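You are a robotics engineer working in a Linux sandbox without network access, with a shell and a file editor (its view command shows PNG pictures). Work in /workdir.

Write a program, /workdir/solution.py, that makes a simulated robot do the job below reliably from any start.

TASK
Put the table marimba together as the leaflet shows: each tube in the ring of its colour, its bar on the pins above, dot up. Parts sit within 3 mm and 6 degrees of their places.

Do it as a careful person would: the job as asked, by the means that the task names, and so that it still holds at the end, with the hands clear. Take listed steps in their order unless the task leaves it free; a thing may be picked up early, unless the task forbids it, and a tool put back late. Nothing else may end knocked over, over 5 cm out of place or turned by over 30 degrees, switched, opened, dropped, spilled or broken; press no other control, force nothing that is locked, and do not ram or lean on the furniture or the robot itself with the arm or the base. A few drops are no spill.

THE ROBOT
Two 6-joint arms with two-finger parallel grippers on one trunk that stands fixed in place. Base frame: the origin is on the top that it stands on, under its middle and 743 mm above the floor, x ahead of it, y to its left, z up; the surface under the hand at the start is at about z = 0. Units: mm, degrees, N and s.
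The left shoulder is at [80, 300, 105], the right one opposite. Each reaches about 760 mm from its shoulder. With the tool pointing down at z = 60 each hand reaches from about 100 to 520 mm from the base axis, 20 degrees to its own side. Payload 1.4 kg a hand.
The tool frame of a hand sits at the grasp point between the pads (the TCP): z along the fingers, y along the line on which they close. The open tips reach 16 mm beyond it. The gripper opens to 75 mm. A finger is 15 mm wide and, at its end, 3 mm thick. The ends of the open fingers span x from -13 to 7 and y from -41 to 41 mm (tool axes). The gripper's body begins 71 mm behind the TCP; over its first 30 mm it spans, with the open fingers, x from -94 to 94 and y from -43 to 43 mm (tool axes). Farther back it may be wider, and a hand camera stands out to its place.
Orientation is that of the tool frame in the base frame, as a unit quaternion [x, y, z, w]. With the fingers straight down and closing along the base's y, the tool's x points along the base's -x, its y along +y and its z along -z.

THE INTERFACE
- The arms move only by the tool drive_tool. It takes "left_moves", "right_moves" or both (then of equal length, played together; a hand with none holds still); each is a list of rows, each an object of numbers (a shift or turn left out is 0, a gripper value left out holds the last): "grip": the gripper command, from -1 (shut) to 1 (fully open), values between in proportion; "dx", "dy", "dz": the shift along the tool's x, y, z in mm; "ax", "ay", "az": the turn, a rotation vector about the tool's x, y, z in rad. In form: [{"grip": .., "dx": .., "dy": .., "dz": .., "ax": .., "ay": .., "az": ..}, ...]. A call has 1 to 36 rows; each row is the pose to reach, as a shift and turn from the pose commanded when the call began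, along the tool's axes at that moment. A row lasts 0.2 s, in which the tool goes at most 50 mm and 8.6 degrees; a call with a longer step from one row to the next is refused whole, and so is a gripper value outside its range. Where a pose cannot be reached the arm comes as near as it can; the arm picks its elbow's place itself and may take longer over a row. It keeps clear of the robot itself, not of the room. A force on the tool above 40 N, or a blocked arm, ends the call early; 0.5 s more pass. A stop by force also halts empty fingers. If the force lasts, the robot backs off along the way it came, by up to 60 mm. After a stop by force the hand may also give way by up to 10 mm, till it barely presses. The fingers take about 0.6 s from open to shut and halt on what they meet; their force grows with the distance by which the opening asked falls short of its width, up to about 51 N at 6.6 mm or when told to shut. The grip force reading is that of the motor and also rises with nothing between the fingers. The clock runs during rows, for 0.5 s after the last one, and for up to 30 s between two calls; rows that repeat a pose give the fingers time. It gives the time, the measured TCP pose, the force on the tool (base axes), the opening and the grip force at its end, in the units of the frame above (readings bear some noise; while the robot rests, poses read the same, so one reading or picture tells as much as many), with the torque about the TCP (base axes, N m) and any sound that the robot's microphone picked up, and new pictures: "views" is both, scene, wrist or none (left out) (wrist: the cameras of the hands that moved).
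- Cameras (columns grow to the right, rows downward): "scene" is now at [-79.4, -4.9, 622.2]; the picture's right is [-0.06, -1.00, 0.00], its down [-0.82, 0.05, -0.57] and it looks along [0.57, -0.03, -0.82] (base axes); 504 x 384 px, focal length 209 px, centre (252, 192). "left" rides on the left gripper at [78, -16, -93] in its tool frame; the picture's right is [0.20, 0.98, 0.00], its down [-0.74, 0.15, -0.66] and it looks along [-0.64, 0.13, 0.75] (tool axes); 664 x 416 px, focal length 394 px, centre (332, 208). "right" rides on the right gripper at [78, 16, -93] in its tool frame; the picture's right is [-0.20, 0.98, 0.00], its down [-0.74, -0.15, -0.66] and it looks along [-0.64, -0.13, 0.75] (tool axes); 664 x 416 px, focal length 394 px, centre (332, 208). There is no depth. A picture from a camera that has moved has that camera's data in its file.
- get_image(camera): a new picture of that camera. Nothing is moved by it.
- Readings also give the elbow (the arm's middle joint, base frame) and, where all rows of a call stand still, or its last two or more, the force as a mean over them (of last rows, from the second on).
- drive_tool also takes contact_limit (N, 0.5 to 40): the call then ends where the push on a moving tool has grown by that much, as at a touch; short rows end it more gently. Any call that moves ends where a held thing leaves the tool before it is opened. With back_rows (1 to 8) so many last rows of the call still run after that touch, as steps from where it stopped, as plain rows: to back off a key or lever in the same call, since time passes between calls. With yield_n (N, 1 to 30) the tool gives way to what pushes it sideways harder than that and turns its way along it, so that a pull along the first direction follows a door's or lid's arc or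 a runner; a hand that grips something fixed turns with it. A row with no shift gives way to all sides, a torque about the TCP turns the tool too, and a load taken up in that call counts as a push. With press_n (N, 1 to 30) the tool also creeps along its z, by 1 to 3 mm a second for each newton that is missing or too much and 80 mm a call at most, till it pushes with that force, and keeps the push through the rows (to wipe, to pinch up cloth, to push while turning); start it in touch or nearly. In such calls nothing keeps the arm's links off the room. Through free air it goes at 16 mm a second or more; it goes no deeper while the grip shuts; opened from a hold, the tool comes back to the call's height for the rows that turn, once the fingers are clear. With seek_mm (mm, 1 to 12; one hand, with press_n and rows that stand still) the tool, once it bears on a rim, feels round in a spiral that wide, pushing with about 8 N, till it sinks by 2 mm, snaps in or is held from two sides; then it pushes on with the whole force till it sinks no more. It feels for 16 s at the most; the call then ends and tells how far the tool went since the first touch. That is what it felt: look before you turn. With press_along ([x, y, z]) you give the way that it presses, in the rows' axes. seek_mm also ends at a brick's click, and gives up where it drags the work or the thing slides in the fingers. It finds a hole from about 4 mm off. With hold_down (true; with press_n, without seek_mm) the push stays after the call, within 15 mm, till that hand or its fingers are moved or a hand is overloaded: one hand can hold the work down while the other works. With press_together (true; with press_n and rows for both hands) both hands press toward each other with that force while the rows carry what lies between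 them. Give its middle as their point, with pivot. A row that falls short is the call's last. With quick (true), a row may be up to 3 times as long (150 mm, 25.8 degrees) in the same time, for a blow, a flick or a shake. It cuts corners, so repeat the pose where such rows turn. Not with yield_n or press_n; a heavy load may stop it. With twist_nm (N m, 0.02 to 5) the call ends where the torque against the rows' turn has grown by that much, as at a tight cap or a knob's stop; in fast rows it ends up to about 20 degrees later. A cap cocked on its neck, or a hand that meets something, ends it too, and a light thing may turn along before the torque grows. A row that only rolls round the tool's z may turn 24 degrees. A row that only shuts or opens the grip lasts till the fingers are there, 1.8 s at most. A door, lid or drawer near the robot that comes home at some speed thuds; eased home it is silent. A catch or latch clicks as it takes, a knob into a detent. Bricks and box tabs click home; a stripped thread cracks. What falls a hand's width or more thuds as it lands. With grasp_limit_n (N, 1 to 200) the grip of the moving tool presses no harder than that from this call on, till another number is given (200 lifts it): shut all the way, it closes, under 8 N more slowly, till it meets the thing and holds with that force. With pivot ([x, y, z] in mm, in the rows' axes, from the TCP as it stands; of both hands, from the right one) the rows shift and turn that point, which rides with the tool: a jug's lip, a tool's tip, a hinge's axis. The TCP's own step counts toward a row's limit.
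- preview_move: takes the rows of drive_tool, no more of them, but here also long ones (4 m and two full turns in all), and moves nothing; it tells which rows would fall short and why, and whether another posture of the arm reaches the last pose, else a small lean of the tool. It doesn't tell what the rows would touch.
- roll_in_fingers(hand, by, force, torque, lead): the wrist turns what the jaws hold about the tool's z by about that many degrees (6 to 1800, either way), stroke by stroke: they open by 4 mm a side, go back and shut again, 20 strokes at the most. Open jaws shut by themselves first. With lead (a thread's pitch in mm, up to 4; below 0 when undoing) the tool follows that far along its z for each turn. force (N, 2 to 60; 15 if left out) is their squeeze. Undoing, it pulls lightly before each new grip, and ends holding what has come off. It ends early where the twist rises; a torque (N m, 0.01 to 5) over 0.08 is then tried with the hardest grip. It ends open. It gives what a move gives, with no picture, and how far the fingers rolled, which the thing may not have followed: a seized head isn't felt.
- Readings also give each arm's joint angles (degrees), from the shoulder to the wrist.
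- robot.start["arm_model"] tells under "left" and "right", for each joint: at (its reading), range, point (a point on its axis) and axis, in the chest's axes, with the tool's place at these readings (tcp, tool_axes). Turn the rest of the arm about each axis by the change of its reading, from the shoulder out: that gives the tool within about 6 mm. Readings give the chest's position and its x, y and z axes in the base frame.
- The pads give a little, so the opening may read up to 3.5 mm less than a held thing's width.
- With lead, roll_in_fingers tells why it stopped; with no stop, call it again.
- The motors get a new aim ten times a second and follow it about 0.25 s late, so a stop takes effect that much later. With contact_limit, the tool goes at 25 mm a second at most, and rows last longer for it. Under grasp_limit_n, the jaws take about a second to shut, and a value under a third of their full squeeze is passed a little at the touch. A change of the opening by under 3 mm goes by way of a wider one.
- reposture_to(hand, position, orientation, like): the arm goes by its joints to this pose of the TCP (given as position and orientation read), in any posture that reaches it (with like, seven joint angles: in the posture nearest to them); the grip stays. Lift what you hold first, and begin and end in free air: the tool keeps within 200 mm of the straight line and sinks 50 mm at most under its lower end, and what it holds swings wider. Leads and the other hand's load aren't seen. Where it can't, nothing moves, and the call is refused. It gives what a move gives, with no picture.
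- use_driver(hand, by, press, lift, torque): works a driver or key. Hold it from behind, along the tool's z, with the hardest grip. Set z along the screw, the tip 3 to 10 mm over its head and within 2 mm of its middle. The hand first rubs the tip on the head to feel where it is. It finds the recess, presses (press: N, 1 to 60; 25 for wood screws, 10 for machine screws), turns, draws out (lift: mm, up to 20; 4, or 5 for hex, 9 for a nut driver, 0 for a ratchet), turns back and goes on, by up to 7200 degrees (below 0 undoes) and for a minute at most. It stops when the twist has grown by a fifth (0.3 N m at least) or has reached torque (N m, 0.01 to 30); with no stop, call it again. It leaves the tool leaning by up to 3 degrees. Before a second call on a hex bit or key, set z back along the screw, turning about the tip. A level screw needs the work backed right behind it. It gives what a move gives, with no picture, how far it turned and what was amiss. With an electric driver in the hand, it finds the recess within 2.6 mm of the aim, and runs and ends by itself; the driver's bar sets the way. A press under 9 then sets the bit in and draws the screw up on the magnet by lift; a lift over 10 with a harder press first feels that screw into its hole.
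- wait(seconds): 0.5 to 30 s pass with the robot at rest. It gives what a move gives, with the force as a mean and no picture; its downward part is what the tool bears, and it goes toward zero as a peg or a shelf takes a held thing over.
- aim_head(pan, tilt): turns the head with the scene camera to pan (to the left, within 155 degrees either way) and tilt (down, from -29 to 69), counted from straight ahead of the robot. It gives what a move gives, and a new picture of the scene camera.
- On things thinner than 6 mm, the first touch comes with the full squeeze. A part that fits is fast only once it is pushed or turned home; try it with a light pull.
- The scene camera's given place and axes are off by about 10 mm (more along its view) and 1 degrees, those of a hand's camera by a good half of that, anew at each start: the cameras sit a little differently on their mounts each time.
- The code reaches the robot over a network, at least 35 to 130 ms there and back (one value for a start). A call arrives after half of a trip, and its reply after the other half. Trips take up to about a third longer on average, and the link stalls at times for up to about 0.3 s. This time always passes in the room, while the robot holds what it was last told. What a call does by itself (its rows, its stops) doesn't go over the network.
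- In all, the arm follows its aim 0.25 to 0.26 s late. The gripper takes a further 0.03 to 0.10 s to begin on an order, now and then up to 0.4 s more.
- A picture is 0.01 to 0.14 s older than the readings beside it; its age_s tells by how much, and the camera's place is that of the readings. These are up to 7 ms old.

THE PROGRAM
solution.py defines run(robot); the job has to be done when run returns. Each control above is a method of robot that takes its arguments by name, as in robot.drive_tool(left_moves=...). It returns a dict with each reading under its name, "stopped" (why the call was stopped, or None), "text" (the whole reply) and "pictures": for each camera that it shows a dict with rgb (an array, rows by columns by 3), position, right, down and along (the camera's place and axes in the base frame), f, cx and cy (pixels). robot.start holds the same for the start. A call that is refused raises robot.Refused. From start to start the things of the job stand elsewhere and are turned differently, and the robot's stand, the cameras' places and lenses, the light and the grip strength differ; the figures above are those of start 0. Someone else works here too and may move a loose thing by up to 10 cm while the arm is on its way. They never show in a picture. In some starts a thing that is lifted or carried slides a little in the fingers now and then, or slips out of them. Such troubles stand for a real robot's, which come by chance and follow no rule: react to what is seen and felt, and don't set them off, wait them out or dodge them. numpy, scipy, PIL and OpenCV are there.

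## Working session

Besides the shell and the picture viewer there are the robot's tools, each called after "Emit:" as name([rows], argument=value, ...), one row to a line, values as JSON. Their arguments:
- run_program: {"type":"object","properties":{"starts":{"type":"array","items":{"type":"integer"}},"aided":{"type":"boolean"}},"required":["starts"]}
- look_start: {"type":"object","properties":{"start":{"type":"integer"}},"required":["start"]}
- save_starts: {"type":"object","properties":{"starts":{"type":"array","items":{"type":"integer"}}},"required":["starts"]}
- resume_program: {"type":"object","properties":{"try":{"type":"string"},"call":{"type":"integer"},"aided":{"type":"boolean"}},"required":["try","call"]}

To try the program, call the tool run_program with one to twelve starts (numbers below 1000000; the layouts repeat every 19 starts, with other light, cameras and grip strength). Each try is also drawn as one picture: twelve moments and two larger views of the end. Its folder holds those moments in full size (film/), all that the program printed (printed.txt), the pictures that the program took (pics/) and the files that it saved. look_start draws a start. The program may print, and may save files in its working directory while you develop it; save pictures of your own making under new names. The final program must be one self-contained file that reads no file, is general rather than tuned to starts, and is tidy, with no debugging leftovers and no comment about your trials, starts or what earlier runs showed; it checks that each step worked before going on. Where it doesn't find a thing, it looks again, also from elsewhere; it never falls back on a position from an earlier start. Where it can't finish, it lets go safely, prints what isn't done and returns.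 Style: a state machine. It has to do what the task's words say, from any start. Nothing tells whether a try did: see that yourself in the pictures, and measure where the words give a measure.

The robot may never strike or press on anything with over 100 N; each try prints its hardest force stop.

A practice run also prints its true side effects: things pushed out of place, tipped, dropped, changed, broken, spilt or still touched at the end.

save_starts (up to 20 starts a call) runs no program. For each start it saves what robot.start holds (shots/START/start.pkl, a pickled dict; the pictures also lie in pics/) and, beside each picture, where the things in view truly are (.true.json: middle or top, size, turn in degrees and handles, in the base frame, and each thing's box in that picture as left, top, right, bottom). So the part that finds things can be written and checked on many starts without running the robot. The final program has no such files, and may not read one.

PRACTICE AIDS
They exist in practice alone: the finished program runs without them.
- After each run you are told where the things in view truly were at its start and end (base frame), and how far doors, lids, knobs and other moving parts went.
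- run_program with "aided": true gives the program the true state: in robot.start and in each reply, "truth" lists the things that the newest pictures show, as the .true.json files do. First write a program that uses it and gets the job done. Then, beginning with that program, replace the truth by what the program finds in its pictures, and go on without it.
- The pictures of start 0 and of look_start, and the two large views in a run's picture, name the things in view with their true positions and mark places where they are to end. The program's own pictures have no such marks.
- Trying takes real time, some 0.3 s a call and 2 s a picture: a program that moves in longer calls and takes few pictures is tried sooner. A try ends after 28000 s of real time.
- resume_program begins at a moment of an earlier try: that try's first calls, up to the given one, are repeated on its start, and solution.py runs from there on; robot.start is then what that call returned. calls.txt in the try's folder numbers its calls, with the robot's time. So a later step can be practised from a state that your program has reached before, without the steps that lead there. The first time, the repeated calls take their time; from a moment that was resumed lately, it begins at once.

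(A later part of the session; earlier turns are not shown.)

Emit:
run_program(starts=[14,2,15,16,17,18], aided=true)

```text
start 14: the program ran to its end; ended at 849 s after 292 calls; force stops 0; side effects: none; picture: runs/029_start14/film.png
truly, at the start (base frame, mm): marimba frame middle [450.0, -81.0, 81.0], turned 176.0 degrees; red-dotted bar middle [247.0, -302.0, 8.0], turned 102.0 degrees; orange-collared tube middle [413.0, -404.0, 47.0], turned -155.0 degrees; orange-dotted bar middle [154.0, 173.0, 8.0], turned 17.0 degrees; yellow-collared tube middle [359.0, 458.0, 40.0], turned -138.0 degrees; yellow-dotted bar middle [171.0, -121.0, 8.0], turned -148.0 degrees; green-collared tube middle [192.0, 307.0, 35.0], turned -160.0 degrees; green-dotted bar middle [519.0, -250.0, 8.0], turned 107.0 degrees; blue-dotted bar middle [321.0, 324.0, 8.0], turned 95.0 degrees; leaflet middle [576.0, 350.0, 133.0], turned -92.0 degrees; beeswax tin lid middle [660.0, -240.0, 27.0], turned -90.0 degrees; beeswax tin middle [660.0, -240.0, 15.0], turned -90.0 degrees; marimba mallet middle [640.0, -420.0, 11.0], turned -86.0 degrees; marimba mallet middle [640.0, -470.0, 11.0], turned -95.0 degrees
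truly, at the end (base frame, mm): marimba frame middle [270.0, -69.0, 81.0], turned 175.0 degrees; red-dotted bar middle [381.0, -79.0, 149.0], turned -5.0 degrees; orange-dotted bar middle [325.0, -75.0, 149.0], turned -5.0 degrees; yellow-collared tube middle [270.0, -69.0, 99.0], turned 134.0 degrees; yellow-dotted bar middle [270.0, -69.0, 149.0], turned 175.0 degrees; green-collared tube middle [214.0, -64.0, 103.0], turned 76.0 degrees; green-dotted bar middle [215.0, -65.0, 149.0], turned 174.0 degrees; blue-collared tube middle [159.0, -58.0, 107.0], turned -111.0 degrees; blue-dotted bar middle [158.0, -59.0, 149.0], turned -5.0 degrees; leaflet middle [576.0, 350.0, 133.0], turned -92.0 degrees
[292 849s] The marimba is put together.

start 2: the program ran to its end; ended at 720 s after 269 calls; force stops 0; side effects: none; picture: runs/029_start2/film.png
truly, at the start (base frame, mm): marimba frame middle [336.0, -14.0, 81.0], turned -89.0 degrees; red-collared tube middle [205.0, 0.0, 53.0], turned -118.0 degrees; red-dotted bar middle [117.0, -102.0, 8.0], turned -20.0 degrees; orange-collared tube middle [252.0, -574.0, 47.0], turned -155.0 degrees; orange-dotted bar middle [393.0, 202.0, 8.0], turned 94.0 degrees; yellow-collared tube middle [367.0, 266.0, 40.0], turned 55.0 degrees; yellow-dotted bar middle [344.0, -408.0, 8.0], turned 14.0 degrees; green-collared tube middle [196.0, 261.0, 35.0], turned 130.0 degrees; green-dotted bar middle [482.0, -271.0, 8.0], turned -131.0 degrees; blue-dotted bar middle [323.0, 469.0, 8.0], turned 50.0 degrees; leaflet middle [632.0, 389.0, 133.0], turned -90.0 degrees; beeswax tin lid middle [660.0, -240.0, 27.0], turned -90.0 degrees; beeswax tin middle [660.0, -240.0, 15.0], turned -90.0 degrees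; marimba mallet middle [640.0, -420.0, 11.0], turned -86.0 degrees; marimba mallet middle [640.0, -470.0, 11.0], turned -95.0 degrees
truly, at the end (base frame, mm): marimba frame middle [336.0, -14.0, 81.0], turned -89.0 degrees; red-collared tube middle [333.0, 98.0, 85.0], turned -85.0 degrees; red-dotted bar middle [332.0, 98.0, 149.0], turned 91.0 degrees; orange-collared tube middle [335.0, 42.0, 91.0], turned -41.0 degrees; orange-dotted bar middle [334.0, 41.0, 149.0], turned 91.0 degrees; yellow-dotted bar middle [335.0, -13.0, 149.0], turned 91.0 degrees; green-dotted bar middle [336.0, -70.0, 149.0], turned -89.0 degrees; blue-dotted bar middle [339.0, -126.0, 149.0], turned -89.0 degrees; leaflet middle [632.0, 389.0, 133.0], turned -90.0 degrees
slid orange bar 5mm 7deg True
slid blue bar 5mm 2deg True
[269 720s] The marimba is put together.

start 15: the program ran to its end; ended at 254 s after 48 calls; force stops 0; side effects: mb tube red is still touched; picture: runs/029_start15/film.png
truly, at the start (base frame, mm): marimba frame middle [260.0, -42.0, 81.0], turned -44.0 degrees; red-collared tube middle [173.0, 200.0, 53.0], turned -57.0 degrees; red-dotted bar middle [400.0, -547.0, 8.0], turned -55.0 degrees; orange-collared tube middle [163.0, -512.0, 47.0], turned -130.0 degrees; orange-dotted bar middle [442.0, 234.0, 8.0], turned -103.0 degrees; yellow-collared tube middle [252.0, 228.0, 40.0], turned 75.0 degrees; yellow-dotted bar middle [253.0, -343.0, 8.0], turned -89.0 degrees; green-collared tube middle [305.0, 400.0, 35.0], turned -22.0 degrees; green-dotted bar middle [493.0, -217.0, 8.0], turned 13.0 degrees; blue-dotted bar middle [324.0, 511.0, 8.0], turned -143.0 degrees; beeswax tin lid middle [660.0, -240.0,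 27.0], turned -90.0 degrees; leaflet middle [682.0, 219.0, 133.0], turned -93.0 degrees; beeswax tin middle [660.0, -240.0, 15.0], turned -90.0 degrees; marimba mallet middle [640.0, -420.0, 11.0], turned -86.0 degrees
truly, at the end (base frame, mm): marimba frame middle [260.0, -42.0, 81.0], turned -44.0 degrees; red-collared tube middle [171.0, 199.0, 82.0], turned -55.0 degrees; red-dotted bar middle [400.0, -547.0, 8.0], turned -55.0 degrees; orange-collared tube middle [163.0, -512.0, 47.0], turned -130.0 degrees; orange-dotted bar middle [442.0, 234.0, 8.0], turned -103.0 degrees; yellow-collared tube middle [252.0, 228.0, 40.0], turned 75.0 degrees; yellow-dotted bar middle [253.0, -343.0, 8.0], turned -89.0 degrees; green-collared tube middle [305.0, 400.0, 35.0], turned -22.0 degrees; green-dotted bar middle [493.0, -217.0, 8.0], turned 13.0 degrees; blue-collared tube middle [309.0, -433.0, 31.0], turned 18.0 degrees; blue-dotted bar middle [324.0, 511.0, 8.0], turned -143.0 degrees
[34 215s] search: not found: red bar
[48 254s] fetch: a pose is out of reach
[48 254s] recover: a pose is out of reach
[48 254s] recover: a pose is out of reach
[48 254s] recover: a pose is out of reach
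[48 254s] recover: a pose is out of reach
[48 254s] recover: a pose is out of reach
[48 254s] giving up: a pose is out of reach
[48 254s] giving up: a pose is out of reach
[48 254s] giving up: a pose is out of reach
[48 254s] Not in place: red tube, orange tube, yellow tube, green tube, blue tube, red bar, orange bar, yellow bar, green bar, blue bar

start 16: the program ran to its end; ended at 1128 s after 368 calls; force stops 0; side effects: none; picture: runs/029_start16/film.png
truly, at the start (base frame, mm): marimba frame middle [528.0, -8.0, 81.0], turned 0.0 degrees; red-collared tube middle [282.0, 59.0, 53.0], turned 115.0 degrees; red-dotted bar middle [257.0, -324.0, 8.0], turned -87.0 degrees; orange-collared tube middle [323.0, -136.0, 47.0], turned 1.0 degrees; orange-dotted bar middle [181.0, 189.0, 8.0], turned -121.0 degrees; yellow-collared tube middle [496.0, 444.0, 40.0], turned -179.0 degrees; yellow-dotted bar middle [199.0, -485.0, 8.0], turned 38.0 degrees; green-collared tube middle [356.0, 180.0, 35.0], turned 89.0 degrees; green-dotted bar middle [149.0, -104.0, 8.0], turned -92.0 degrees; blue-collared tube middle [500.0, -204.0, 31.0], turned -26.0 degrees; blue-dotted bar middle [283.0, 335.0, 8.0], turned -103.0 degrees; leaflet middle [674.0, 327.0, 133.0], turned -82.0 degrees; beeswax tin lid middle [660.0, -240.0, 27.0], turned -90.0 degrees; beeswax tin middle [660.0, -240.0, 15.0], turned -90.0 degrees; marimba mallet middle [640.0, -420.0, 11.0], turned -86.0 degrees; marimba mallet middle [640.0, -470.0, 11.0], turned -95.0 degrees
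truly, at the end (base frame, mm): marimba frame middle [306.0, 53.0, 81.0], turned -8.0 degrees; red-collared tube middle [194.0, 67.0, 85.0], turned 100.0 degrees; red-dotted bar middle [194.0, 67.0, 149.0], turned -8.0 degrees; orange-collared tube middle [250.0, 61.0, 91.0], turned -10.0 degrees; orange-dotted bar middle [251.0, 60.0, 149.0], turned 172.0 degrees; yellow-collared tube middle [305.0, 53.0, 99.0], turned 94.0 degrees; yellow-dotted bar middle [306.0, 53.0, 149.0], turned 173.0 degrees; green-collared tube middle [361.0, 45.0, 103.0], turned -173.0 degrees; green-dotted bar middle [361.0, 46.0, 149.0], turned 172.0 degrees; blue-collared tube middle [417.0, 39.0, 107.0], turned 5.0 degrees; blue-dotted bar middle [417.0, 37.0, 149.0], turned -8.0 degrees
[63 330s] set_down: the left arm was stopped: stopped in row 7 (left hand): DROP
[219 739s] seat: a pose is out of reach
[234 776s] seat: the right arm was stopped: stopped in row 9 (right hand): DROP
[267 864s] fetch: the left arm was stopped: stopped in row 6 (left hand): DROP
slid blue bar 4mm 1deg True
[368 1128s] The marimba is put together.

start 17: the program ran to its end; ended at 1094 s after 174 calls; force stops 0; side effects: none; picture: runs/029_start17/film.png
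truly, at the start (base frame, mm): marimba frame middle [391.0, 192.0, 81.0], turned -127.0 degrees; red-collared tube middle [728.0, 461.0, 53.0], turned 108.0 degrees; red-dotted bar middle [117.0, 120.0, 8.0], turned 55.0 degrees; orange-collared tube middle [121.0, -121.0, 47.0], turned -32.0 degrees; orange-dotted bar middle [528.0, 370.0, 8.0], turned -129.0 degrees; yellow-collared tube middle [534.0, 508.0, 40.0], turned -49.0 degrees; yellow-dotted bar middle [315.0, -115.0, 8.0], turned 179.0 degrees; green-collared tube middle [342.0, 411.0, 35.0], turned 74.0 degrees; green-dotted bar middle [233.0, 322.0, 8.0], turned -40.0 degrees; blue-collared tube middle [-91.0, -60.0, 31.0], turned 111.0 degrees; blue-dotted bar middle [428.0, 563.0, 8.0], turned 2.0 degrees; beeswax tin lid middle [438.0, -212.0, 27.0], turned -135.0 degrees; beeswax tin middle [438.0, -212.0, 15.0], turned -135.0 degrees; marimba mallet middle [297.0, -326.0, 11.0], turned -131.0 degrees; marimba mallet middle [262.0, -361.0, 11.0], turned -140.0 degrees
truly, at the end (base frame, mm): marimba frame middle [391.0, 192.0, 81.0], turned -127.0 degrees; red-collared tube middle [728.0, 461.0, 53.0], turned 108.0 degrees; red-dotted bar middle [117.0, 120.0, 8.0], turned 55.0 degrees; orange-collared tube middle [121.0, -121.0, 47.0], turned -32.0 degrees; orange-dotted bar middle [528.0, 370.0, 8.0], turned -129.0 degrees; yellow-collared tube middle [534.0, 508.0, 40.0], turned -49.0 degrees; yellow-dotted bar middle [315.0, -115.0, 8.0], turned 179.0 degrees; green-collared tube middle [342.0, 411.0, 35.0], turned 74.0 degrees; green-dotted bar middle [233.0, 322.0, 8.0], turned -40.0 degrees; blue-collared tube middle [-91.0, -60.0, 31.0], turned 111.0 degrees; blue-dotted bar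 middle [428.0, 563.0, 8.0], turned 2.0 degrees; marimba mallet middle [262.0, -361.0, 11.0], turned -140.0 degrees; marimba mallet middle [297.0, -326.0, 11.0], turned -131.0 degrees; beeswax tin lid middle [438.0, -212.0, 27.0], turned -135.0 degrees; beeswax tin middle [438.0, -212.0, 15.0], turned -135.0 degrees
[34 204s] search: not found: red tube, blue tube
[60 349s] search: not found: red tube, blue tube
[81 507s] search: not found: red tube, blue tube
[104 652s] search: not found: blue tube
[129 812s] search: not found: blue tube
[152 946s] search: not found: blue tube
[173 1090s] search: not found: blue tube
[174 1094s] Not in place: red tube, orange tube, yellow tube, green tube, blue tube, red bar, orange bar, yellow bar, green bar, blue bar

start 18: the program ran to its end; ended at 676 s after 259 calls; force stops 0; side effects: none; picture: runs/029_start18/film.png
truly, at the start (base frame, mm): marimba frame middle [320.0, -10.0, 81.0], turned -2.0 degrees; red-collared tube middle [265.0, 365.0, 53.0], turned -106.0 degrees; red-dotted bar middle [387.0, -203.0, 8.0], turned 110.0 degrees; orange-collared tube middle [377.0, -449.0, 47.0], turned 74.0 degrees; orange-dotted bar middle [173.0, 183.0, 8.0], turned 113.0 degrees; yellow-collared tube middle [346.0, 402.0, 40.0], turned 73.0 degrees; yellow-dotted bar middle [233.0, -365.0, 8.0], turned 104.0 degrees; green-collared tube middle [452.0, 464.0, 35.0], turned -80.0 degrees; green-dotted bar middle [292.0, -523.0, 8.0], turned -87.0 degrees; blue-collared tube middle [253.0, -192.0, 31.0], turned -23.0 degrees; blue-dotted bar middle [433.0, 252.0, 8.0], turned -80.0 degrees; leaflet middle [654.0, 297.0, 133.0], turned -89.0 degrees; beeswax tin lid middle [660.0, -240.0, 27.0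], turned -90.0 degrees; beeswax tin middle [660.0, -240.0, 15.0], turned -90.0 degrees; marimba mallet middle [640.0, -420.0, 11.0], turned -86.0 degrees; marimba mallet middle [640.0, -470.0, 11.0], turned -95.0 degrees
truly, at the end (base frame, mm): marimba frame middle [338.0, 41.0, 81.0], turned -2.0 degrees; red-dotted bar middle [226.0, 45.0, 149.0], turned 178.0 degrees; orange-collared tube middle [282.0, 43.0, 91.0], turned 146.0 degrees; orange-dotted bar middle [282.0, 42.0, 149.0], turned -2.0 degrees; yellow-collared tube middle [337.0, 41.0, 99.0], turned -11.0 degrees; yellow-dotted bar middle [339.0, 40.0, 149.0], turned 178.0 degrees; green-dotted bar middle [395.0, 39.0, 149.0], turned -2.0 degrees; blue-collared tube middle [450.0, 37.0, 107.0], turned -55.0 degrees; blue-dotted bar middle [451.0, 36.0, 149.0], turned 178.0 degrees
[7 38s] calibrate: the frame is not where it was
[259 676s] The marimba is put together.
```

```bash
cd /workdir; cat src/65_planner.py
```

```text
# An errand takes a part to a spot on the table or, for None, to its seat. The open tool comes to approach,
# and shuts on the width, which brings it to grasp (both in the part's axes).
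Errand = namedtuple("Errand", "cost part arm grasp approach opening width spot")
# A drag leads the frame through poses with the tool at grasp (the frame's axes).
Drag = namedtuple("Drag", "cost arm grasp poses")
DEAD_END = 200.0
NO_ERRAND, NO_DRAG = Errand(np.inf, *[None] * 7), Drag(np.inf, *[None] * 3)


def plain_errand(cost, part, arm, g, approach, spot=None):
    return Errand(cost, part, arm, part.grasps[g], approach, part.opening(approach), part.width, spot)


def cheapest(options):
    return min(options, key=lambda option: option.cost)


class Planner:
    """Chooses arms, grasps, spots and viewpoints. Costs tell how awkward they are."""

    HAND_POINTS = np.array([(0, 0, 0), (-90, 0, -70), (0, 60, -70)], float)

    def __init__(self, work):
        self.work, self.rng = work, np.random.default_rng(0)
        self.snags = []

    def snag_costs(self, tools):
        """Costs that keep the hand away from the poses in which a grasp has failed."""
        offsets = (apply(tools, self.HAND_POINTS) - apply(snag, self.HAND_POINTS) for snag in self.snags)
        return sum(25 * np.exp(-(np.linalg.norm(offset, axis=-1).max(axis=-1) / 35) ** 2) for offset in offsets)

    def picking(self, arm, part, place, *ignored, slanted=True):
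        """For each grasp: the cost of taking the part from a place, and the tool's best pose in the part's axes."""
        obstacles = self.work.obstacles(arm, part, *ignored)
        best, approaches = np.full(len(part.grasps), np.inf), part.grasps.copy()
        for slant, slant_cost in part.slants if slanted else part.slants[:1]:
            index = np.flatnonzero(best > slant_cost + 1)
            centres = pose(part.grasps[index, :3, 3])
            tools = part.spins[:, None] @ centres @ slant @ inverse(centres) @ part.grasps[index]
            at = place @ tools
            stretch = np.array([at, at @ pose(-STAND_OFF * Z), pose(30 * Z) @ at])
            costs = stretch_costs(arm, stretch, obstacles, part.opening(slant)) + slant_cost + self.snag_costs(at)
            better = costs.min(axis=0) < best[index]
            best[index[better]] = costs.min(axis=0)[better]
            approaches[index[better]] = tools[costs.argmin(axis=0), np.arange(len(index))][better]
        return best, approaches

    def seating(self, arm, part, grasps, frame, rough=False):
        """For each grasp: the cost of seating the part, and its best spin."""
        at = frame @ part.seat @ part.spins[:, None] @ grasps
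        stretch = np.array([pose((part.entry + HOVER) * Z) @ at, pose(part.release(grasps)[:, None] * Z) @ at])
        obstacles = None
        if not rough:
            earlier = self.work.parts[:self.work.parts.index(part)]
            inside = [solid for other in earlier for solid in moved(other.seat, other.solids)] + Frame.solids
            obstacles = self.work.obstacles(arm, self.work.frame, part, *earlier) + moved(frame, inside)
        costs = stretch_costs(arm, stretch, obstacles, RELEASE_OPENING, -1.0) + (tilt_of(grasps) / 25) ** 2
        if not rough:
            lens = arm.outlook()
            Q = apply(inverse(stretch[0] @ arm.camera.local) @ frame, LANDMARKS)
            costs += 6 * np.exp(-(lens.open_at(lens.project(Q)) & (Q[..., 2] > 30)).sum(axis=-1) / 3)
        return costs.min(axis=0), part.spins[costs.argmin(axis=0)]

    def seat_costs(self, part, frame, rough=False):
        return np.array([self.seating(arm, part, part.grasps, frame, rough)[0] for arm in self.work.arms]) + part.grasp_costs

    def direct(self, part):
        """The errand that takes the part straight to its seat."""
        seats, options = self.seat_costs(part, self.work.frame.place()), [NO_ERRAND]
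        for arm, seat in zip(self.work.arms, seats):
            costs, approaches = self.picking(arm, part, part.place())
            g = (costs + seat).argmin()
            options.append(plain_errand(costs[g] + seat[g], part, arm, g, approaches[g]))
        return cheapest(options)

    def free_spots(self, part, rests, avoid):
        """Poses for the part on bare table, always drawn in the same order, and how crowded each is."""
        work, table, rng = self.work, self.work.table, np.random.default_rng(0)
        room = table.room(table.seen & ~table.bare) * table.within(np.array(work.footholds))
        cells = rng.permutation(table.GRID.reshape(-1, 3))
        yaws, ways = rng.uniform(0, 360, len(cells)), rng.integers(len(rests), size=len(cells))
        index = np.flatnonzero(table.at(table.bare & (room > 35), cells))[:2000]
        spots = flat_pose(*cells[index].T, yaws[index]) @ rests[ways[index]]
        points = apply(spots, part.balls[:, :3])
        obstacles = MAST + work.fences + work.solids(part) + avoid + [s for arm in work.arms for s in arm_foot(arm)]
        gaps = (clearance(points, obstacles, 110.0) - part.balls[:, 3]).min(axis=1)
        free = (gaps > 30) & (table.at(room, points).min(axis=1) > 30)
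        return spots[free], 3 * np.clip(1 - gaps[free] / 90, 0, 1)

    def relay(self, part, frame, avoid):
        """The first errand on the easiest way, by spots on the table, to the seat in the frame at that pose."""
        arms, best = self.work.arms, NO_ERRAND
        picks = [self.picking(arm, part, part.place()) for arm in arms]
        first = np.array([costs for costs, _ in picks]) + part.grasp_costs / 2
        seats = self.seat_costs(part, frame)
        spots, crowding = self.free_spots(part, part.rests[:1] if part.upright() else part.rests, avoid)
        holds = []
        for n in range(1, min(len(spots), 240) + 1):
            if np.isinf(first.min()) or best.cost < 12 + n / 5:
                break
            holds.append([self.picking(arm, part, spots[n - 1], slanted=False)[0] for arm in arms])
            if n % 40 == 0 or n == len(spots):
                there = np.array(holds).reshape(n, -1)
                hops = np.array([(there + costs + np.tile(part.grasp_costs, 2) / 2).min(axis=1) for costs in there]) + 6
                onward = np.minimum((there + seats.ravel()).min(axis=1), DEAD_END) + crowding[:n]
                for _ in range(3):
                    onward = np.minimum(onward, (hops + onward).min(axis=1) + crowding[:n])
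                costs = first + np.array(holds) + onward[:, None, None]
                k, a, g = np.unravel_index(costs.argmin(), costs.shape)
                best = plain_errand(costs[k, a, g], part, arms[a], g, picks[a][1][g], spots[k])
        return best

    def rescue(self, part):
        """The errand that gets hold of a badly lying part in any way, with the fingers barely open."""
        options = [NO_ERRAND]
        for arm, (grasps, width) in itertools.product(self.work.arms, part.last_resorts()):
            at, opening = part.place() @ grasps, width + 9
            stretch = np.array([at @ pose(-back * Z) for back in (0, 20, 45, STAND_OFF)] + [pose(30 * Z) @ at])
            costs = stretch_costs(arm, stretch, self.work.obstacles(arm, part), opening, 1.5, 1.0) + self.snag_costs(at)
            costs += part.looseness(grasps)
            g = costs.argmin()
            options.append(Errand(costs[g], part, arm, grasps[g], grasps[g], opening, width, None))
        return cheapest(options)

    def make_room(self, part):
        """The errand that takes away one of the neighbours which keep both hands from the part."""
        work, points = self.work, apply(part.place(), part.balls[:, :3])
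        neighbours = sorted(set(work.loose()) - {part}, key=lambda other: clearance(points, other.obstacles(), 200.0).min())
        for n in range(1, min(len(neighbours), 4) + 1):
            if any(np.isfinite(self.picking(arm, part, part.place(), *neighbours[:n])[0].min()) for arm in work.arms):
                keep_free = [cylinder(*part.place()[:2, 3], 0, 100, 120)]
                return cheapest(self.relay(other, work.frame.place(), keep_free) for other in neighbours[:n])
        return NO_ERRAND

    def setting_down(self, arm, spot):
        """The pose for what the arm holds: the spot if that can be reached, else a free one, else where it came from."""
        part = arm.load
        spots, costs = (values[:120] for values in self.free_spots(part, part.rests, []))
        costs = costs + 10 * (spots[:, 2, 2] < 0.9)
        if spot is not None:
            spots, costs = np.r_[[spot], spots], np.r_[-20, costs]
        places, leaning = part.layings(spots)
        at = places @ inverse(part.local)
        stretch = np.array([at, at @ pose(-40 * Z), pose(30 * Z) @ at])
        costs = stretch_costs(arm, stretch, self.work.obstacles(arm), arm.opening + 14, most_askew=0.7) + costs[:, None] + leaning
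        if not np.isfinite(costs).any():
            return part.last_seen
        return places[np.unravel_index(costs.argmin(), costs.shape)]

    def reach_cost(self, frame):
        """How awkward the worst of the seats that are left would be with the frame at that pose."""
        loose = self.work.loose()
        bars = [part for part in loose if isinstance(part, Bar)]
        return max(self.seat_costs(part, frame, rough=True).min() for part in {loose[0], *bars[::2], loose[-1]})

    def swept(self, poses):
        return [solid for T in poses for solid in moved(T, [box((-END_OUT, -END_HALF, 0), (END_OUT, END_HALF, PIN_Z))])]

    def in_the_way(self, poses):
        """The parts that the frame would meet."""
        first, later = self.swept(poses[:1]), self.swept(poses[1:])
        gaps = {part: [(clearance(apply(part.place(), part.balls[:, :3]), solids) - part.balls[:, 3]).min()
                       for solids in (first, later)] for part in self.work.loose()}
        return [part for part, (now, then) in gaps.items() if then < min(20, now - 3)]

    def drag(self):
        """The least pull at an end board that brings every seat within easy reach."""
        work, table, start = self.work, self.work.table, self.work.frame.place()
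        room = table.room(table.seen & ~table.bare)
        fixed = MAST + work.fences + [solid for arm in work.arms for solid in arm_foot(arm)]
        best = NO_DRAG
        for end, swerve in itertools.product((1, -1), range(-105, 106, 15)):
            poses = trail(start, end, yaw_of(start) + 90 * (1 - end) + swerve, 15)
            points = apply(poses, FOOTPRINT)
            gaps = np.minimum(clearance(points, fixed), table.at(room, points)).min(axis=1)
            grasps = np.array([flat_pose(end * HANDLE, 0, 0, side) @ pinch(0 * Z, pitch, 0 * Z)
                               for side in (90, -90) for pitch in range(-20, 41, 10)])
            grasps = pose((SHELF_Z + 2.5 - tip_height(grasps))[:, None] * Z) @ grasps
            for n in range(2, len(poses)):
                stretch = np.r_[poses[:n + 1, None] @ grasps, poses[[0, n], None] @ grasps @ pose(-35 * Z)]
                obstacles = [work.obstacles(arm, work.frame, *work.frame.seated) for arm in work.arms]
                holds = np.array([stretch_costs(arm, stretch, solids, BOARD_OPENING) for arm, solids in zip(work.arms, obstacles)])
                cost = holds.min() / 2 + n / 4 + abs(swerve) / 90 + 1.5 * len(self.in_the_way(poses[:n + 1]))
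                if gaps[n] < min(22, gaps[0] - 6) or cost >= best.cost:
                    break
                a, g = np.unravel_index(holds.argmin(), holds.shape)
                best = cheapest([best, Drag(cost + 2 * self.reach_cost(poses[n]), work.arms[a], grasps[g], poses[:n + 1])])
        return best

    def candidate_paths(self, arm, goal):
        """The straight way and many that rise or swerve, the shortest first; a load is best kept level, low and in the open."""
        ends, n = np.array([arm.q, goal]), 400
        sizes = np.r_[0, self.rng.uniform(0.05, 1, n - 1)][:, None, None]
        rises = self.rng.uniform((0, -40, -30, -20, 0, 0), (0, 0, 20, 10, 0, 0), (n, 2, 6))
        swerves = self.rng.normal(size=(n, 3, 6)) * (10, 15, 15, 15, 20, 20)
        swerves *= self.rng.random((n, 3, 1)) < [[0.2], [0.5], [0.2]]
        vias = ends + sizes * rises
        vias = np.stack([vias[:, 0], vias.mean(axis=1), vias[:, 1]], axis=1) + sizes * swerves
        vias = np.clip(vias, np.minimum(arm.chain.low + 3, ends.min(axis=0)), np.maximum(arm.chain.high - 3, ends.max(axis=0)))
        paths = np.concatenate([np.tile(ends[0], (n, 1, 1)), vias, np.tile(ends[1], (n, 1, 1))], axis=1)
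        costs = travel_cost(paths[:, 1:], paths[:, :-1]).sum(axis=1) + sway(arm, vias).max(axis=1)
        if arm.load:
            points = arm.tool(vias)[..., :3, 3]
            costs += (points[..., 2] / 4 - clearance(points, self.work.fences, 170.0) / 2).mean(axis=1)
        return paths[np.argsort(costs)]

    def path(self, arm, goal):
        """Postures that lead to the goal clear of everything and above whatever may be on the table, or None."""
        obstacles, ends = self.work.obstacles(arm), np.array([arm.q, goal])
        standing = [TUBE_LENGTHS[part.index] for part in self.work.loose() if isinstance(part, Tube) and part is not arm.load]
        end_gaps, end_heights = room_for(arm, ends, obstacles, arm.opening, arm.load)
        paths = self.candidate_paths(arm, goal)
        for wanted, slope, floor in ((30, 0.2, 20 + max([35] + standing)), (15, 0.05, 40)):
            for path in paths:
                q = densified(path, 2.5)
                if arm.chain.margin(q).min() < min(2.0, arm.chain.margin(ends).min()) - 0.1:
                    continue
                tips = arm.tool(q)[:, :3, 3]
                away = np.linalg.norm(tips[:, None] - tips[[0, -1]], axis=2)
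                gaps, heights = room_for(arm, q, obstacles, arm.opening, arm.load)
                if (np.all(gaps > np.minimum(wanted, (end_gaps - 3 + slope * away).min(axis=1)))
                        and np.all(heights > np.minimum(floor, (end_heights - 3 + 2 * slope * away).min(axis=1)))):
                    return path[1:]
        return None

    def lookouts(self, arm, points, weights, then=None, roll=(-110, 110), height=135.0):
        """Safe postures from which the hand's camera sees much of the points, best first: (gain, posture)."""
        q = self.rng.uniform((-115, -45, 25, 10, 35, roll[0]), (130, 55, 140, 85, 145, roll[1]), (5000, 6))
        if then is not None:
            q[2000:] = then + self.rng.normal(size=(3000, 6)) * (12, 18, 18, 20, 20, 30)
        q = q[(arm.chain.margin(q) > 3) & (np.abs(arm.chain.tool(q)[:, 2, 3] - height - 130) < 130) & (sway(arm, q) < 22)]
        cameras = arm.tool(q) @ arm.camera.local
        seen = sharpness(cameras, arm.outlook(), points)
        detours = travel_cost(arm.q, q) / 1000 + (0 if then is None else travel_cost(q, then) / 120)
        order = np.argsort(-(seen @ weights) * np.exp(-detours))[:400]
        obstacles = self.work.obstacles(arm)
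        gaps, heights = room_for(arm, q[order], obstacles, arm.opening, arm.load)
        order = order[(gaps > 40) & (heights > height)][:30]
        screens = MAST + moved(self.work.frame.place(), FRAME_SOLIDS) + arm_foot(arm)
        gains = [(seen[i] * ~hidden(cameras[i, :3, 3], points, screens)) @ weights * np.exp(-detours[i]) for i in order]
        return sorted(zip(gains, q[order]), key=lambda option: -option[0])
```

View /workdir/runs/029_start17/film.png

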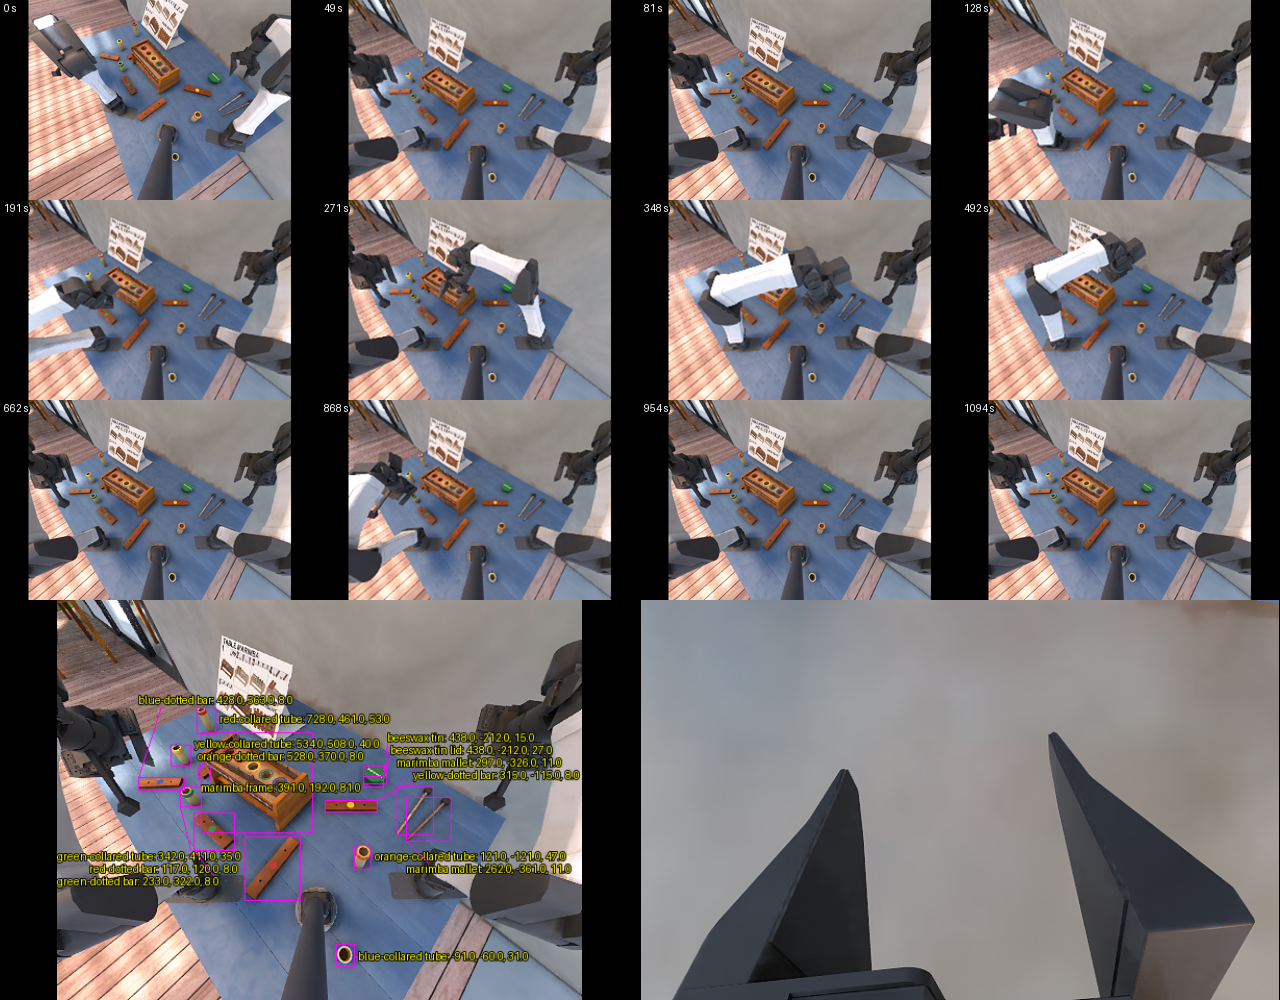

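```bash
cd /workdir; cat src/37_table.py src/60_workplace.py; cat runs/029_start17/trace.txt | head -80
```

```text
class Table:
    """What the scene camera shows of the table top, as maps on a grid."""

    STEP = 10.0
    GRID = np.stack(np.meshgrid(np.arange(-300, 1050, STEP), np.arange(-1000, 1000, STEP), 0, indexing="ij"), -1)[:, :, 0]

    def __init__(self):
        self.seen, self.bare, self.pale, self.wooden = np.zeros((4,) + self.GRID.shape[:2], bool)

    def read(self, picture, camera):
        colours = cv2.GaussianBlur(tints(picture.rgb), (0, 0), 0.6)
        Q = apply(inverse(camera), self.GRID)
        uv = picture.project(Q).astype(np.float32)
        seen = picture.open_at(uv) & (Q[..., 2] > 100)
        colours = cv2.remap(colours, uv, None, cv2.INTER_LINEAR)[seen]
        blue, bright = colours[:, 1] - colours[:, 0], colours[:, 2]
        usual = np.median(np.r_[blue[blue > 0.12], 0.35])
        self.seen |= seen
        self.bare[seen] = (blue > 0.3 * usual) & (colours[:, 1] > 0.02) & (bright > 3.9)
        self.pale[seen] = (blue < 0.3 * usual) & (blue > -0.45) & (bright > 4.4)
        self.wooden[seen] = blue < -0.25

    def at(self, values, points):
        index = np.round((points[..., :2] - self.GRID[0, 0, :2]) / self.STEP).astype(int)
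        index = np.clip(index, 0, np.array(values.shape) - 1)
        return values[index[..., 0], index[..., 1]]

    def room(self, blocked):
        """Each cell's distance from the nearest blocked patch; single cells don't count."""
        patches = cv2.morphologyEx(blocked.astype(np.uint8), cv2.MORPH_OPEN, np.ones((2, 2), np.uint8))
        return cv2.distanceTransform(1 - patches, cv2.DIST_L2, 5) * self.STEP

    def within(self, points):
        """The cells inside the convex hull of the points."""
        index = np.round((points[:, 1::-1] - self.GRID[0, 0, 1::-1]) / self.STEP).astype(np.int32)
        return cv2.fillConvexPoly(np.zeros(self.seen.shape, np.uint8), cv2.convexHull(index), 1) > 0

    def top(self, footholds):
        """The cells that count as table top: all between the footholds, and the bare patches that reach in there."""
        inner = self.within(footholds)
        _, patches = cv2.connectedComponents((self.room(~self.bare) > 25).astype(np.uint8))
        own = np.isin(patches, patches[inner & (patches > 0)])
        foreign = self.room(self.room(self.bare | ~self.seen) > 45) < 75
        return self.within(np.r_[self.GRID[own], footholds]) & ~foreign | inner

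    def border(self, yaws, depths, length):
        """The stretch where bare table gives way to something pale: its pose (x into that) and seen length."""
        across, best = np.arange(-1100, 1101, self.STEP), (None, 0.0)
        grid = np.stack(np.meshgrid(depths, across, 0, indexing="ij"), -1)[:, :, 0]
        for yaw in yaws:
            bare, pale = ([self.at(values, apply(turned(Z, yaw), grid + side * d * X)) for d in (7, 25)]
                          for values, side in ((self.bare, -1), (self.pale, 1)))
            behind = self.at(self.bare, apply(turned(Z, yaw), grid + 25 * X))
            step = (0.5 * (bare[0] & pale[0]) + 0.5 * (bare[1] & pale[1]) - behind).astype(np.float32)
            sums = cv2.blur(step, (int(length / self.STEP), 1), borderType=cv2.BORDER_CONSTANT) * length
            i = np.unravel_index(sums.argmax(), sums.shape)
            if sums[i] > best[1]:
                ties = across[sums[i[0]] > sums[i] - 12]
                best = (turned(Z, yaw) @ pose((depths[i[0]], ties.mean(), 0)), sums[i], np.ptp(ties))
        return best

    def fences(self):
        """Solids for the wall and for the leaflet that leans before it, or None if they don't show."""
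        wall, length, *_ = self.border(np.arange(-90, 91, 3.0), np.arange(300, 1050, self.STEP), 1400)
        if length < 300:
            return None
        depth = -inverse(wall)[0, 3]
        leaflet, length, *doubt = self.border(yaw_of(wall) + np.arange(-20, 21, 2.0),
                                              np.arange(depth - 400, depth - 180, self.STEP), LEAFLET_WIDTH)
        if length < 80:
            return None
        half = (LEAFLET_WIDTH + doubt[0]) / 2 + 10
        return (moved(wall, [box((-10, -3000, 0), (500, 3000, 1500))])
                + moved(leaflet @ turned(Y, 20), [box((-8, -half, -10), (130, half, 300))]))


# ---------------------------------------------------------------- keeping track of everything

View = namedtuple("View", "camera picture")


class Workplace:
    """The arms, the things and the table, as far as the pictures have shown them."""

    def __init__(self, robot):
        self.robot, self.belief = robot, Belief()
        self.arms = [Arm(robot, side, self.belief) for side in ("left", "right")]
        self.head = Body(self.belief)
        self.scene_camera = Body(self.belief, self.head, covariance=spread((8, 8, 14), 1.1))
        self.frame = Frame(self.belief)
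        self.parts = [kind(self.belief, i) for kind in (Tube, Bar) for i in range(5)]
        self.things = [self.frame] + self.parts
        self.table, self.fences, self.scenes = Table(), None, []
        self.footholds = [(0, 0, 0)] + [arm.chain.foot for arm in self.arms]

    def other(self, arm):
        return self.arms[arm is self.arms[0]]

    def loose(self):
        """The parts that are not yet in the frame, in the leaflet's order."""
        return [part for part in self.parts if part not in self.frame.seated]

    def solids(self, *but):
        return [solid for thing in self.things if thing not in but for solid in thing.obstacles()]

    def obstacles(self, arm, *but):
        """All that the arm has to keep clear of, with the other arm taken as parked."""
        other = self.other(arm)
        return MAST + self.fences + arm_solids(other, other.PARKED) + self.solids(arm.load, *but)

    def hand_view(self, arm):
        picture = arm.picture()
        return View(arm.camera, picture.but(self.mask(arm.camera, picture, MAST + arm_solids(self.other(arm)))))

    def scene_view(self, pan, tilt):
        picture = Picture(self.robot.aim_head(pan=pan, tilt=tilt)["pictures"]["scene"])
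        self.head.local = picture.told
        robot = MAST[:-1] + [solid for arm in self.arms for solid in arm_solids(arm)]
        self.scenes.append(picture.but(self.mask(self.scene_camera, picture, robot)))
        return View(self.scene_camera, self.scenes[-1])

    @staticmethod
    def mask(camera, picture, solids, border=0):
        return picture.covered(inverse(camera.place()), [corners(solid) for solid in solids], border)

    def map_table(self):
        """Draws the table anew from the newest scene pictures."""
        self.table = Table()
        for picture in self.scenes:
            self.head.local = picture.told
            self.add_to_map(View(self.scene_camera, picture))

    def add_to_map(self, view):
        """Enters what a view shows of the table, leaving out what is known to stand on it."""
        self.table.read(view.picture.but(self.mask(*view, self.solids(), 4)), view.camera.place())

    def prospects(self, points):
        """For points over the table and over the frame, how likely a lost part is to be there."""
        table, grid = self.table, self.table.GRID
        top = table.top(np.array(self.footholds)) | ~table.seen
        near = np.any([np.linalg.norm(grid - arm.chain.foot, axis=-1) < 640 for arm in self.arms], axis=0)
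        fixed = MAST + self.fences + [solid for arm in self.arms for solid in arm_foot(arm)]
        free = (clearance(grid + 12 * Z, fixed + self.solids()) > 18) & (grid[..., 0] > -20)
        likely = np.where(table.seen, np.where(table.bare, 0.004, np.where(table.wooden, 1.0, 0.1)), 0.1)
        haunts = sum(np.exp(-0.5 * (np.linalg.norm((points - part.last_seen[:3, 3])[:, :2], axis=1) / 130) ** 2)
                     for part in self.parts if not part.found and part.last_seen is not None)
        on_table = table.at(cv2.blur(likely * (top & near & free), (3, 3)), points)
        return np.where(points[:, 2] > SHELF_Z, 8 * haunts, on_table * (1 + 20 * haunts))

    def shape(self, thing):
        """The thing's edges that nothing else hides, as a function of the eye."""
        others = moved(inverse(thing.place()), self.solids(thing))

        def visible(eye):
            model = thing.edges(eye)
            return chosen(model, ~hidden(eye, model.points + 2 * unit(eye - model.points), others, 0.5))
        return visible

    def track(self, view, thing, least=GOOD_FIT):
        """Fits the thing where it is expected or close by. True if it is there, None if too little shows to tell."""
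        camera, picture = view
        T, _, covariance = self.belief.expect(camera, thing)
        shape = self.shape(thing)
        uv, _, weight, _ = picture.trace(shape(inverse(T)[:3, 3]), T)
        shown = picture.open_at(uv) & (weight > 0)
        if weight[shown].sum() < ENOUGH_EDGES:
            return None
        telling = shown.sum() > 0.3 * len(thing.edges(inverse(T)[:3, 3]).points)
        fit = picture.find(shape, T, covariance)
        change = to_twist(fit.pose @ inverse(T))
        strained = change @ np.linalg.solve(covariance, change) > 25
        if telling and (strained or fit.quality < 0.88):
            loose = picture.find(shape, T, covariance + carried(T, thing.slack()))
            if loose.quality > least + 0.1 and loose.support > (0.95 if strained else 1.12) * fit.support:
                if np.linalg.norm(loose.pose[:3, 3] - T[:3, 3]) > 25 and not thing.shows_its_colour(picture, loose.pose):
                    return False
                thing.doubt(thing.slack())
                fit, strained = loose, False
        if strained or fit.quality < least or fit.support < ENOUGH_EDGES / 2:
            return False if telling else None
        self.belief.learn(camera, thing, fit)
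        return True

    def track_load(self, view, part):
        """Fits a held part, which may have slid or swung between the pads."""
        held = part.local
        part.doubt(spread(0.15, 0.15))
        if self.track(view, part):
            return True
        for swing in (20, -20, 40, -40, 60, -60):
            part.put(part.parent, pose(8 * Z) @ turned(Y, swing) @ pose(-8 * Z) @ held, part.slack())
            if self.track(view, part, SURE_FIT):
                return True
        part.put(part.parent, held, part.slack() / 4)
        return False

    def confirm(self, view, thing, guesses, least=SURE_FIT, parent=None, doubt=None):
        """Takes the best of the guesses at a lost thing for its pose, if its edges are there.

        Unless the doubt says otherwise, the thing rests on the table as guessed.
        """
        def assume(guess):
            thing.put(parent, guess, resting(guess, 25, 6) if doubt is None else doubt)

        before, fits = (thing.parent, thing.local), []
        for guess in guesses:
            assume(guess)
            T, _, covariance = self.belief.expect(view.camera, thing)
            fit = view.picture.refine(self.shape(thing), T, T, covariance, (9, 7, 5, 3, 2, 2))
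            if fit.quality > least and fit.support > ENOUGH_EDGES and thing.shows_its_colour(view.picture, fit.pose):
                fits.append((fit, guess))
        thing.parent, thing.local = before
        if fits:
            fit, guess = max(fits, key=lambda pair: pair[0].quality ** 3 * pair[0].support)
            assume(guess)
            self.belief.learn(view.camera, thing, fit)
            thing.found = True
            self.footholds.append(thing.place()[:3, 3])
        return thing.found

    def find_frame(self, view, least=GOOD_FIT):
        covered = [part.index for part in self.frame.seated if isinstance(part, Bar)]
        self.frame.lose()
        return self.confirm(view, self.frame, spot_frame(view.picture, view.camera.place(), covered), least)

    def find_parts(self, view):
        """Looks for the lost parts. One that was seen before may also be in its seat, or have fallen anywhere."""
        camera, table = view.camera.place(), view.picture.but(self.mask(*view, self.solids()))
        for spot, kind in ((spot_tubes, Tube), (spot_bars, Bar)):
            lost = [part for part in self.parts if isinstance(part, kind) and not part.found]
            spotted = list(spot(table, camera)) if lost else []
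            for part in lost:
                guesses = [guess for index, guess in spotted if index == part.index]
                if part.last_seen is None:
                    self.confirm(view, part, guesses)
                elif not self.confirm(view, part, [part.seat], parent=self.frame, doubt=spread(4, 4)):
                    guesses += part.fallen(table if kind is Tube else view.picture, camera, 0)
                    guesses += [guess for guess in part.fallen(view.picture, camera, SHELF_Z)
                                if clearance(guess[:3, 3], self.frame.obstacles()) < 55]
                    self.confirm(view, part, guesses, LOOSE_FIT, doubt=spread(10, 12))

    def scan(self, view):
        """Checks all that the picture shows, and looks in it for what is missing."""
        if self.track(view, self.frame) is False and not self.find_frame(view):
            raise Trouble("the frame is not where it was")
        for part in self.loose():
            free = part.found and part.parent in (None, self.frame)
            if free and self.well_seen(view, part) and self.track(view, part) is False:
                part.lose()
        self.find_parts(view)

    def well_seen(self, view, part):
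        eye, points = view.camera.place()[:3, 3], part.place()[None, :3, 3]
        return (sharpness(view.camera.place(), view.picture, points)[0] > 0.3
                and not hidden(eye, points, self.solids(part), 10)[0])
[0 0s] wake
[2 11s] survey
     [3 12s] FOUND frame q 0.62 s 85 err [ 6.9 16.6 -0. ] yaw 0.1
[3 12s] calibrate
     [4 18s] track frame True q 0.92 s 257 err [ 3.9 10.3 -0. ] yaw 0.1
     [4 18s] FOUND yellow tube q 0.88 s 49 err [ 2.1 12.  -0.5]
     [5 26s] track frame True q 0.92 s 553 err [ 4.9 10.7 -0. ] yaw 0.2
     [5 26s] FOUND red bar q 0.92 s 32 err [ 4.6  7.6 -0.5] yaw 0.6
     [7 41s] track frame True q 0.93 s 478 err [ 6.8 10.3 -0. ] yaw 0.3
     [9 54s] track frame True q 0.85 s 401 err [ 2.8  5.1 -0. ] yaw -0.4
     [9 54s] FOUND green tube q 0.99 s 39 err [ 2.6  6.3 -0. ]
     [9 54s] FOUND blue bar q 0.99 s 29 err [ 4.1  6.5 -0.5] yaw -0.5
     [10 60s] track frame True q 0.82 s 449 err [ 3.2  4.8 -0. ] yaw -0.4
     [12 73s] track frame True q 0.89 s 462 err [ 3.4  4.6 -0. ] yaw -0.3
[12 73s] survey
     [14 81s] track frame True q 0.61 s 83 err [ 3.4  4.9 -0. ] yaw -0.4
[14 81s] choose
[14 81s] search
     [15 88s] track frame None  err [ 3.4  4.9 -0. ] yaw -0.4
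     [15 88s] FOUND orange tube q 1.00 s 74 err [-1.4  2.5  0.1]
     [15 88s] FOUND yellow bar q 1.00 s 90 err [-0.9  1.8 -0.6] yaw -0.4
     [16 96s] track frame None  err [ 3.3  5.  -0.1] yaw -0.3
     [16 96s] track green tube True q 1.00 s 55 err [ 2.2  6.7 -0. ]
     [16 96s] track blue bar True q 0.86 s 71 err [ 2.5  8.  -0.5] yaw -0.2
     [16 96s] FOUND green bar q 0.87 s 84 err [ 2.3  7.4 -0.6] yaw 0.6
     [17 101s] track frame True q 0.93 s 291 err [ 3.2  6.3 -0. ] yaw -0.3
     [17 101s] track yellow tube True q 0.92 s 56 err [ 3.6  7.2 -0.5]
     [17 101s] FOUND orange bar q 0.97 s 88 err [ 3.5  7.  -0.5] yaw -0.4
     [19 112s] track frame None  err [ 3.1  6.4 -0. ] yaw -0.3
     [21 123s] track frame None  err [ 3.1  6.4 -0. ] yaw -0.3
     [22 128s] track frame None  err [ 3.1  6.4 -0. ] yaw -0.3
     [22 128s] track green bar True q 0.93 s 95 err [ 2.1  7.5 -0.6] yaw 0.7
     [23 135s] track frame True q 0.89 s 290 err [ 3.1  6.6 -0. ] yaw -0.3
     [24 145s] track frame None  err [ 3.1  6.6 -0. ] yaw -0.3
     [26 156s] track frame None  err [ 3.1  6.6 -0. ] yaw -0.3
     [28 166s] track frame None  err [ 3.1  6.6 -0. ] yaw -0.3
     [29 173s] track frame True q 0.82 s 305 err [ 3.2  6.6 -0. ] yaw -0.3
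     [30 179s] track frame None  err [ 3.2  6.6 -0. ] yaw -0.3
     [30 179s] track red bar True q 0.99 s 97 err [ 2.4  5.3 -0.5] yaw -0.5
     [32 193s] track frame True q 0.69 s 211 err [ 4.5  6.  -0. ] yaw -0.3
     [32 193s] track green bar True q 0.96 s 111 err [ 3.3  6.4 -0.5] yaw 0.6
     [34 204s] track frame None  err [ 4.4  6.1 -0.1] yaw -0.3
      cpu 27
!! [34 204s] search: not found: red tube, blue tube
[34 204s] recover
[34 204s] survey
     [36 210s] track frame True q 0.62 s 85 err [ 4.4  6.2 -0.1] yaw -0.3
[36 210s] choose
[36 210s] search
     [37 216s] track frame None  err [ 4.4  6.2 -0.1] yaw -0.3
     [37 216s] track blue bar True q 1.00 s 57 err [ 3.3  7.9 -0.5] yaw -0.2
     [39 227s] track frame None  err [ 4.1  6.6 -0. ] yaw -0.3
     [41 238s] track frame None  err [ 4.1  6.6 -0. ] yaw -0.3
     [42 244s] track frame True q 0.95 s 123 err [ 4.1  6.6 -0. ] yaw -0.3
     [45 258s] track frame None  err [ 4.1  6.6 -0. ] yaw -0.3
     [46 266s] track frame True q 0.91 s 72 err [ 4.1  6.7 -0. ] yaw -0.3
     [46 266s] track red bar True q 0.95 s 63 err [ 1.9  7.  -0.5] yaw -0.3
     [46 266s] track yellow bar True q 1.00 s 59 err [ 3.1  6.2 -0.5] yaw -0.2
     [47 271s] track frame True q 0.97 s 30 err [ 2.8  7.4 -0.1] yaw -0.3
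     [47 271s] track red bar True q 1.00 s 80 err [ 1.4  7.1 -0.5] yaw -0.4
     [47 271s] track green bar True q 0.76 s 49 err [ 2.1  8.1 -0.5] yaw 0.5
     [49 284s] track frame True q 0.81 s 111 err [ 3.2  7.7 -0.1] yaw -0.3
     [49 284s] track yellow tube True q 0.90 s 58 err [ 3.5  8.1 -0.4]
     [49 284s] track green tube True q 1.00 s 58 err [2.1 8.6 0.1]
     [51 296s] track frame None  err [ 3.2  7.6 -0.1] yaw -0.3
     [53 307s] track frame None  err [ 3.2  7.6 -0.1] yaw -0.3
     [55 317s] track frame True q 0.59 s 258 err [ 3.2  7.7 -0.1] yaw -0.3
     [57 330s] track frame None  err [ 3.2  7.7 -0.1] yaw -0.3
     [58 339s] track frame None  err [ 3.2  7.7 -0.1] yaw -0.3
     [58 339s] track yellow bar True q 0.98 s 99 err [ 3.   6.3 -0.5] yaw -0.2
     [60 349s] track frame None  err [ 3.3  7.7 -0.1] yaw -0.3
      cpu 23
!! [60 349s] search: not found: red tube, blue tube
[60 349s] recover
[60 349s] survey
     [62 358s] track frame True q 0.62 s 85 err [ 3.3  7.7 -0.1] yaw -0.3
[62 358s] choose
[62 358s] search
     [63 365s] track frame None  err [ 3.3  7.7 -0.1] yaw -0.3
     [65 378s] track frame None  err [ 3.3  7.7 -0.1] yaw -0.3
```

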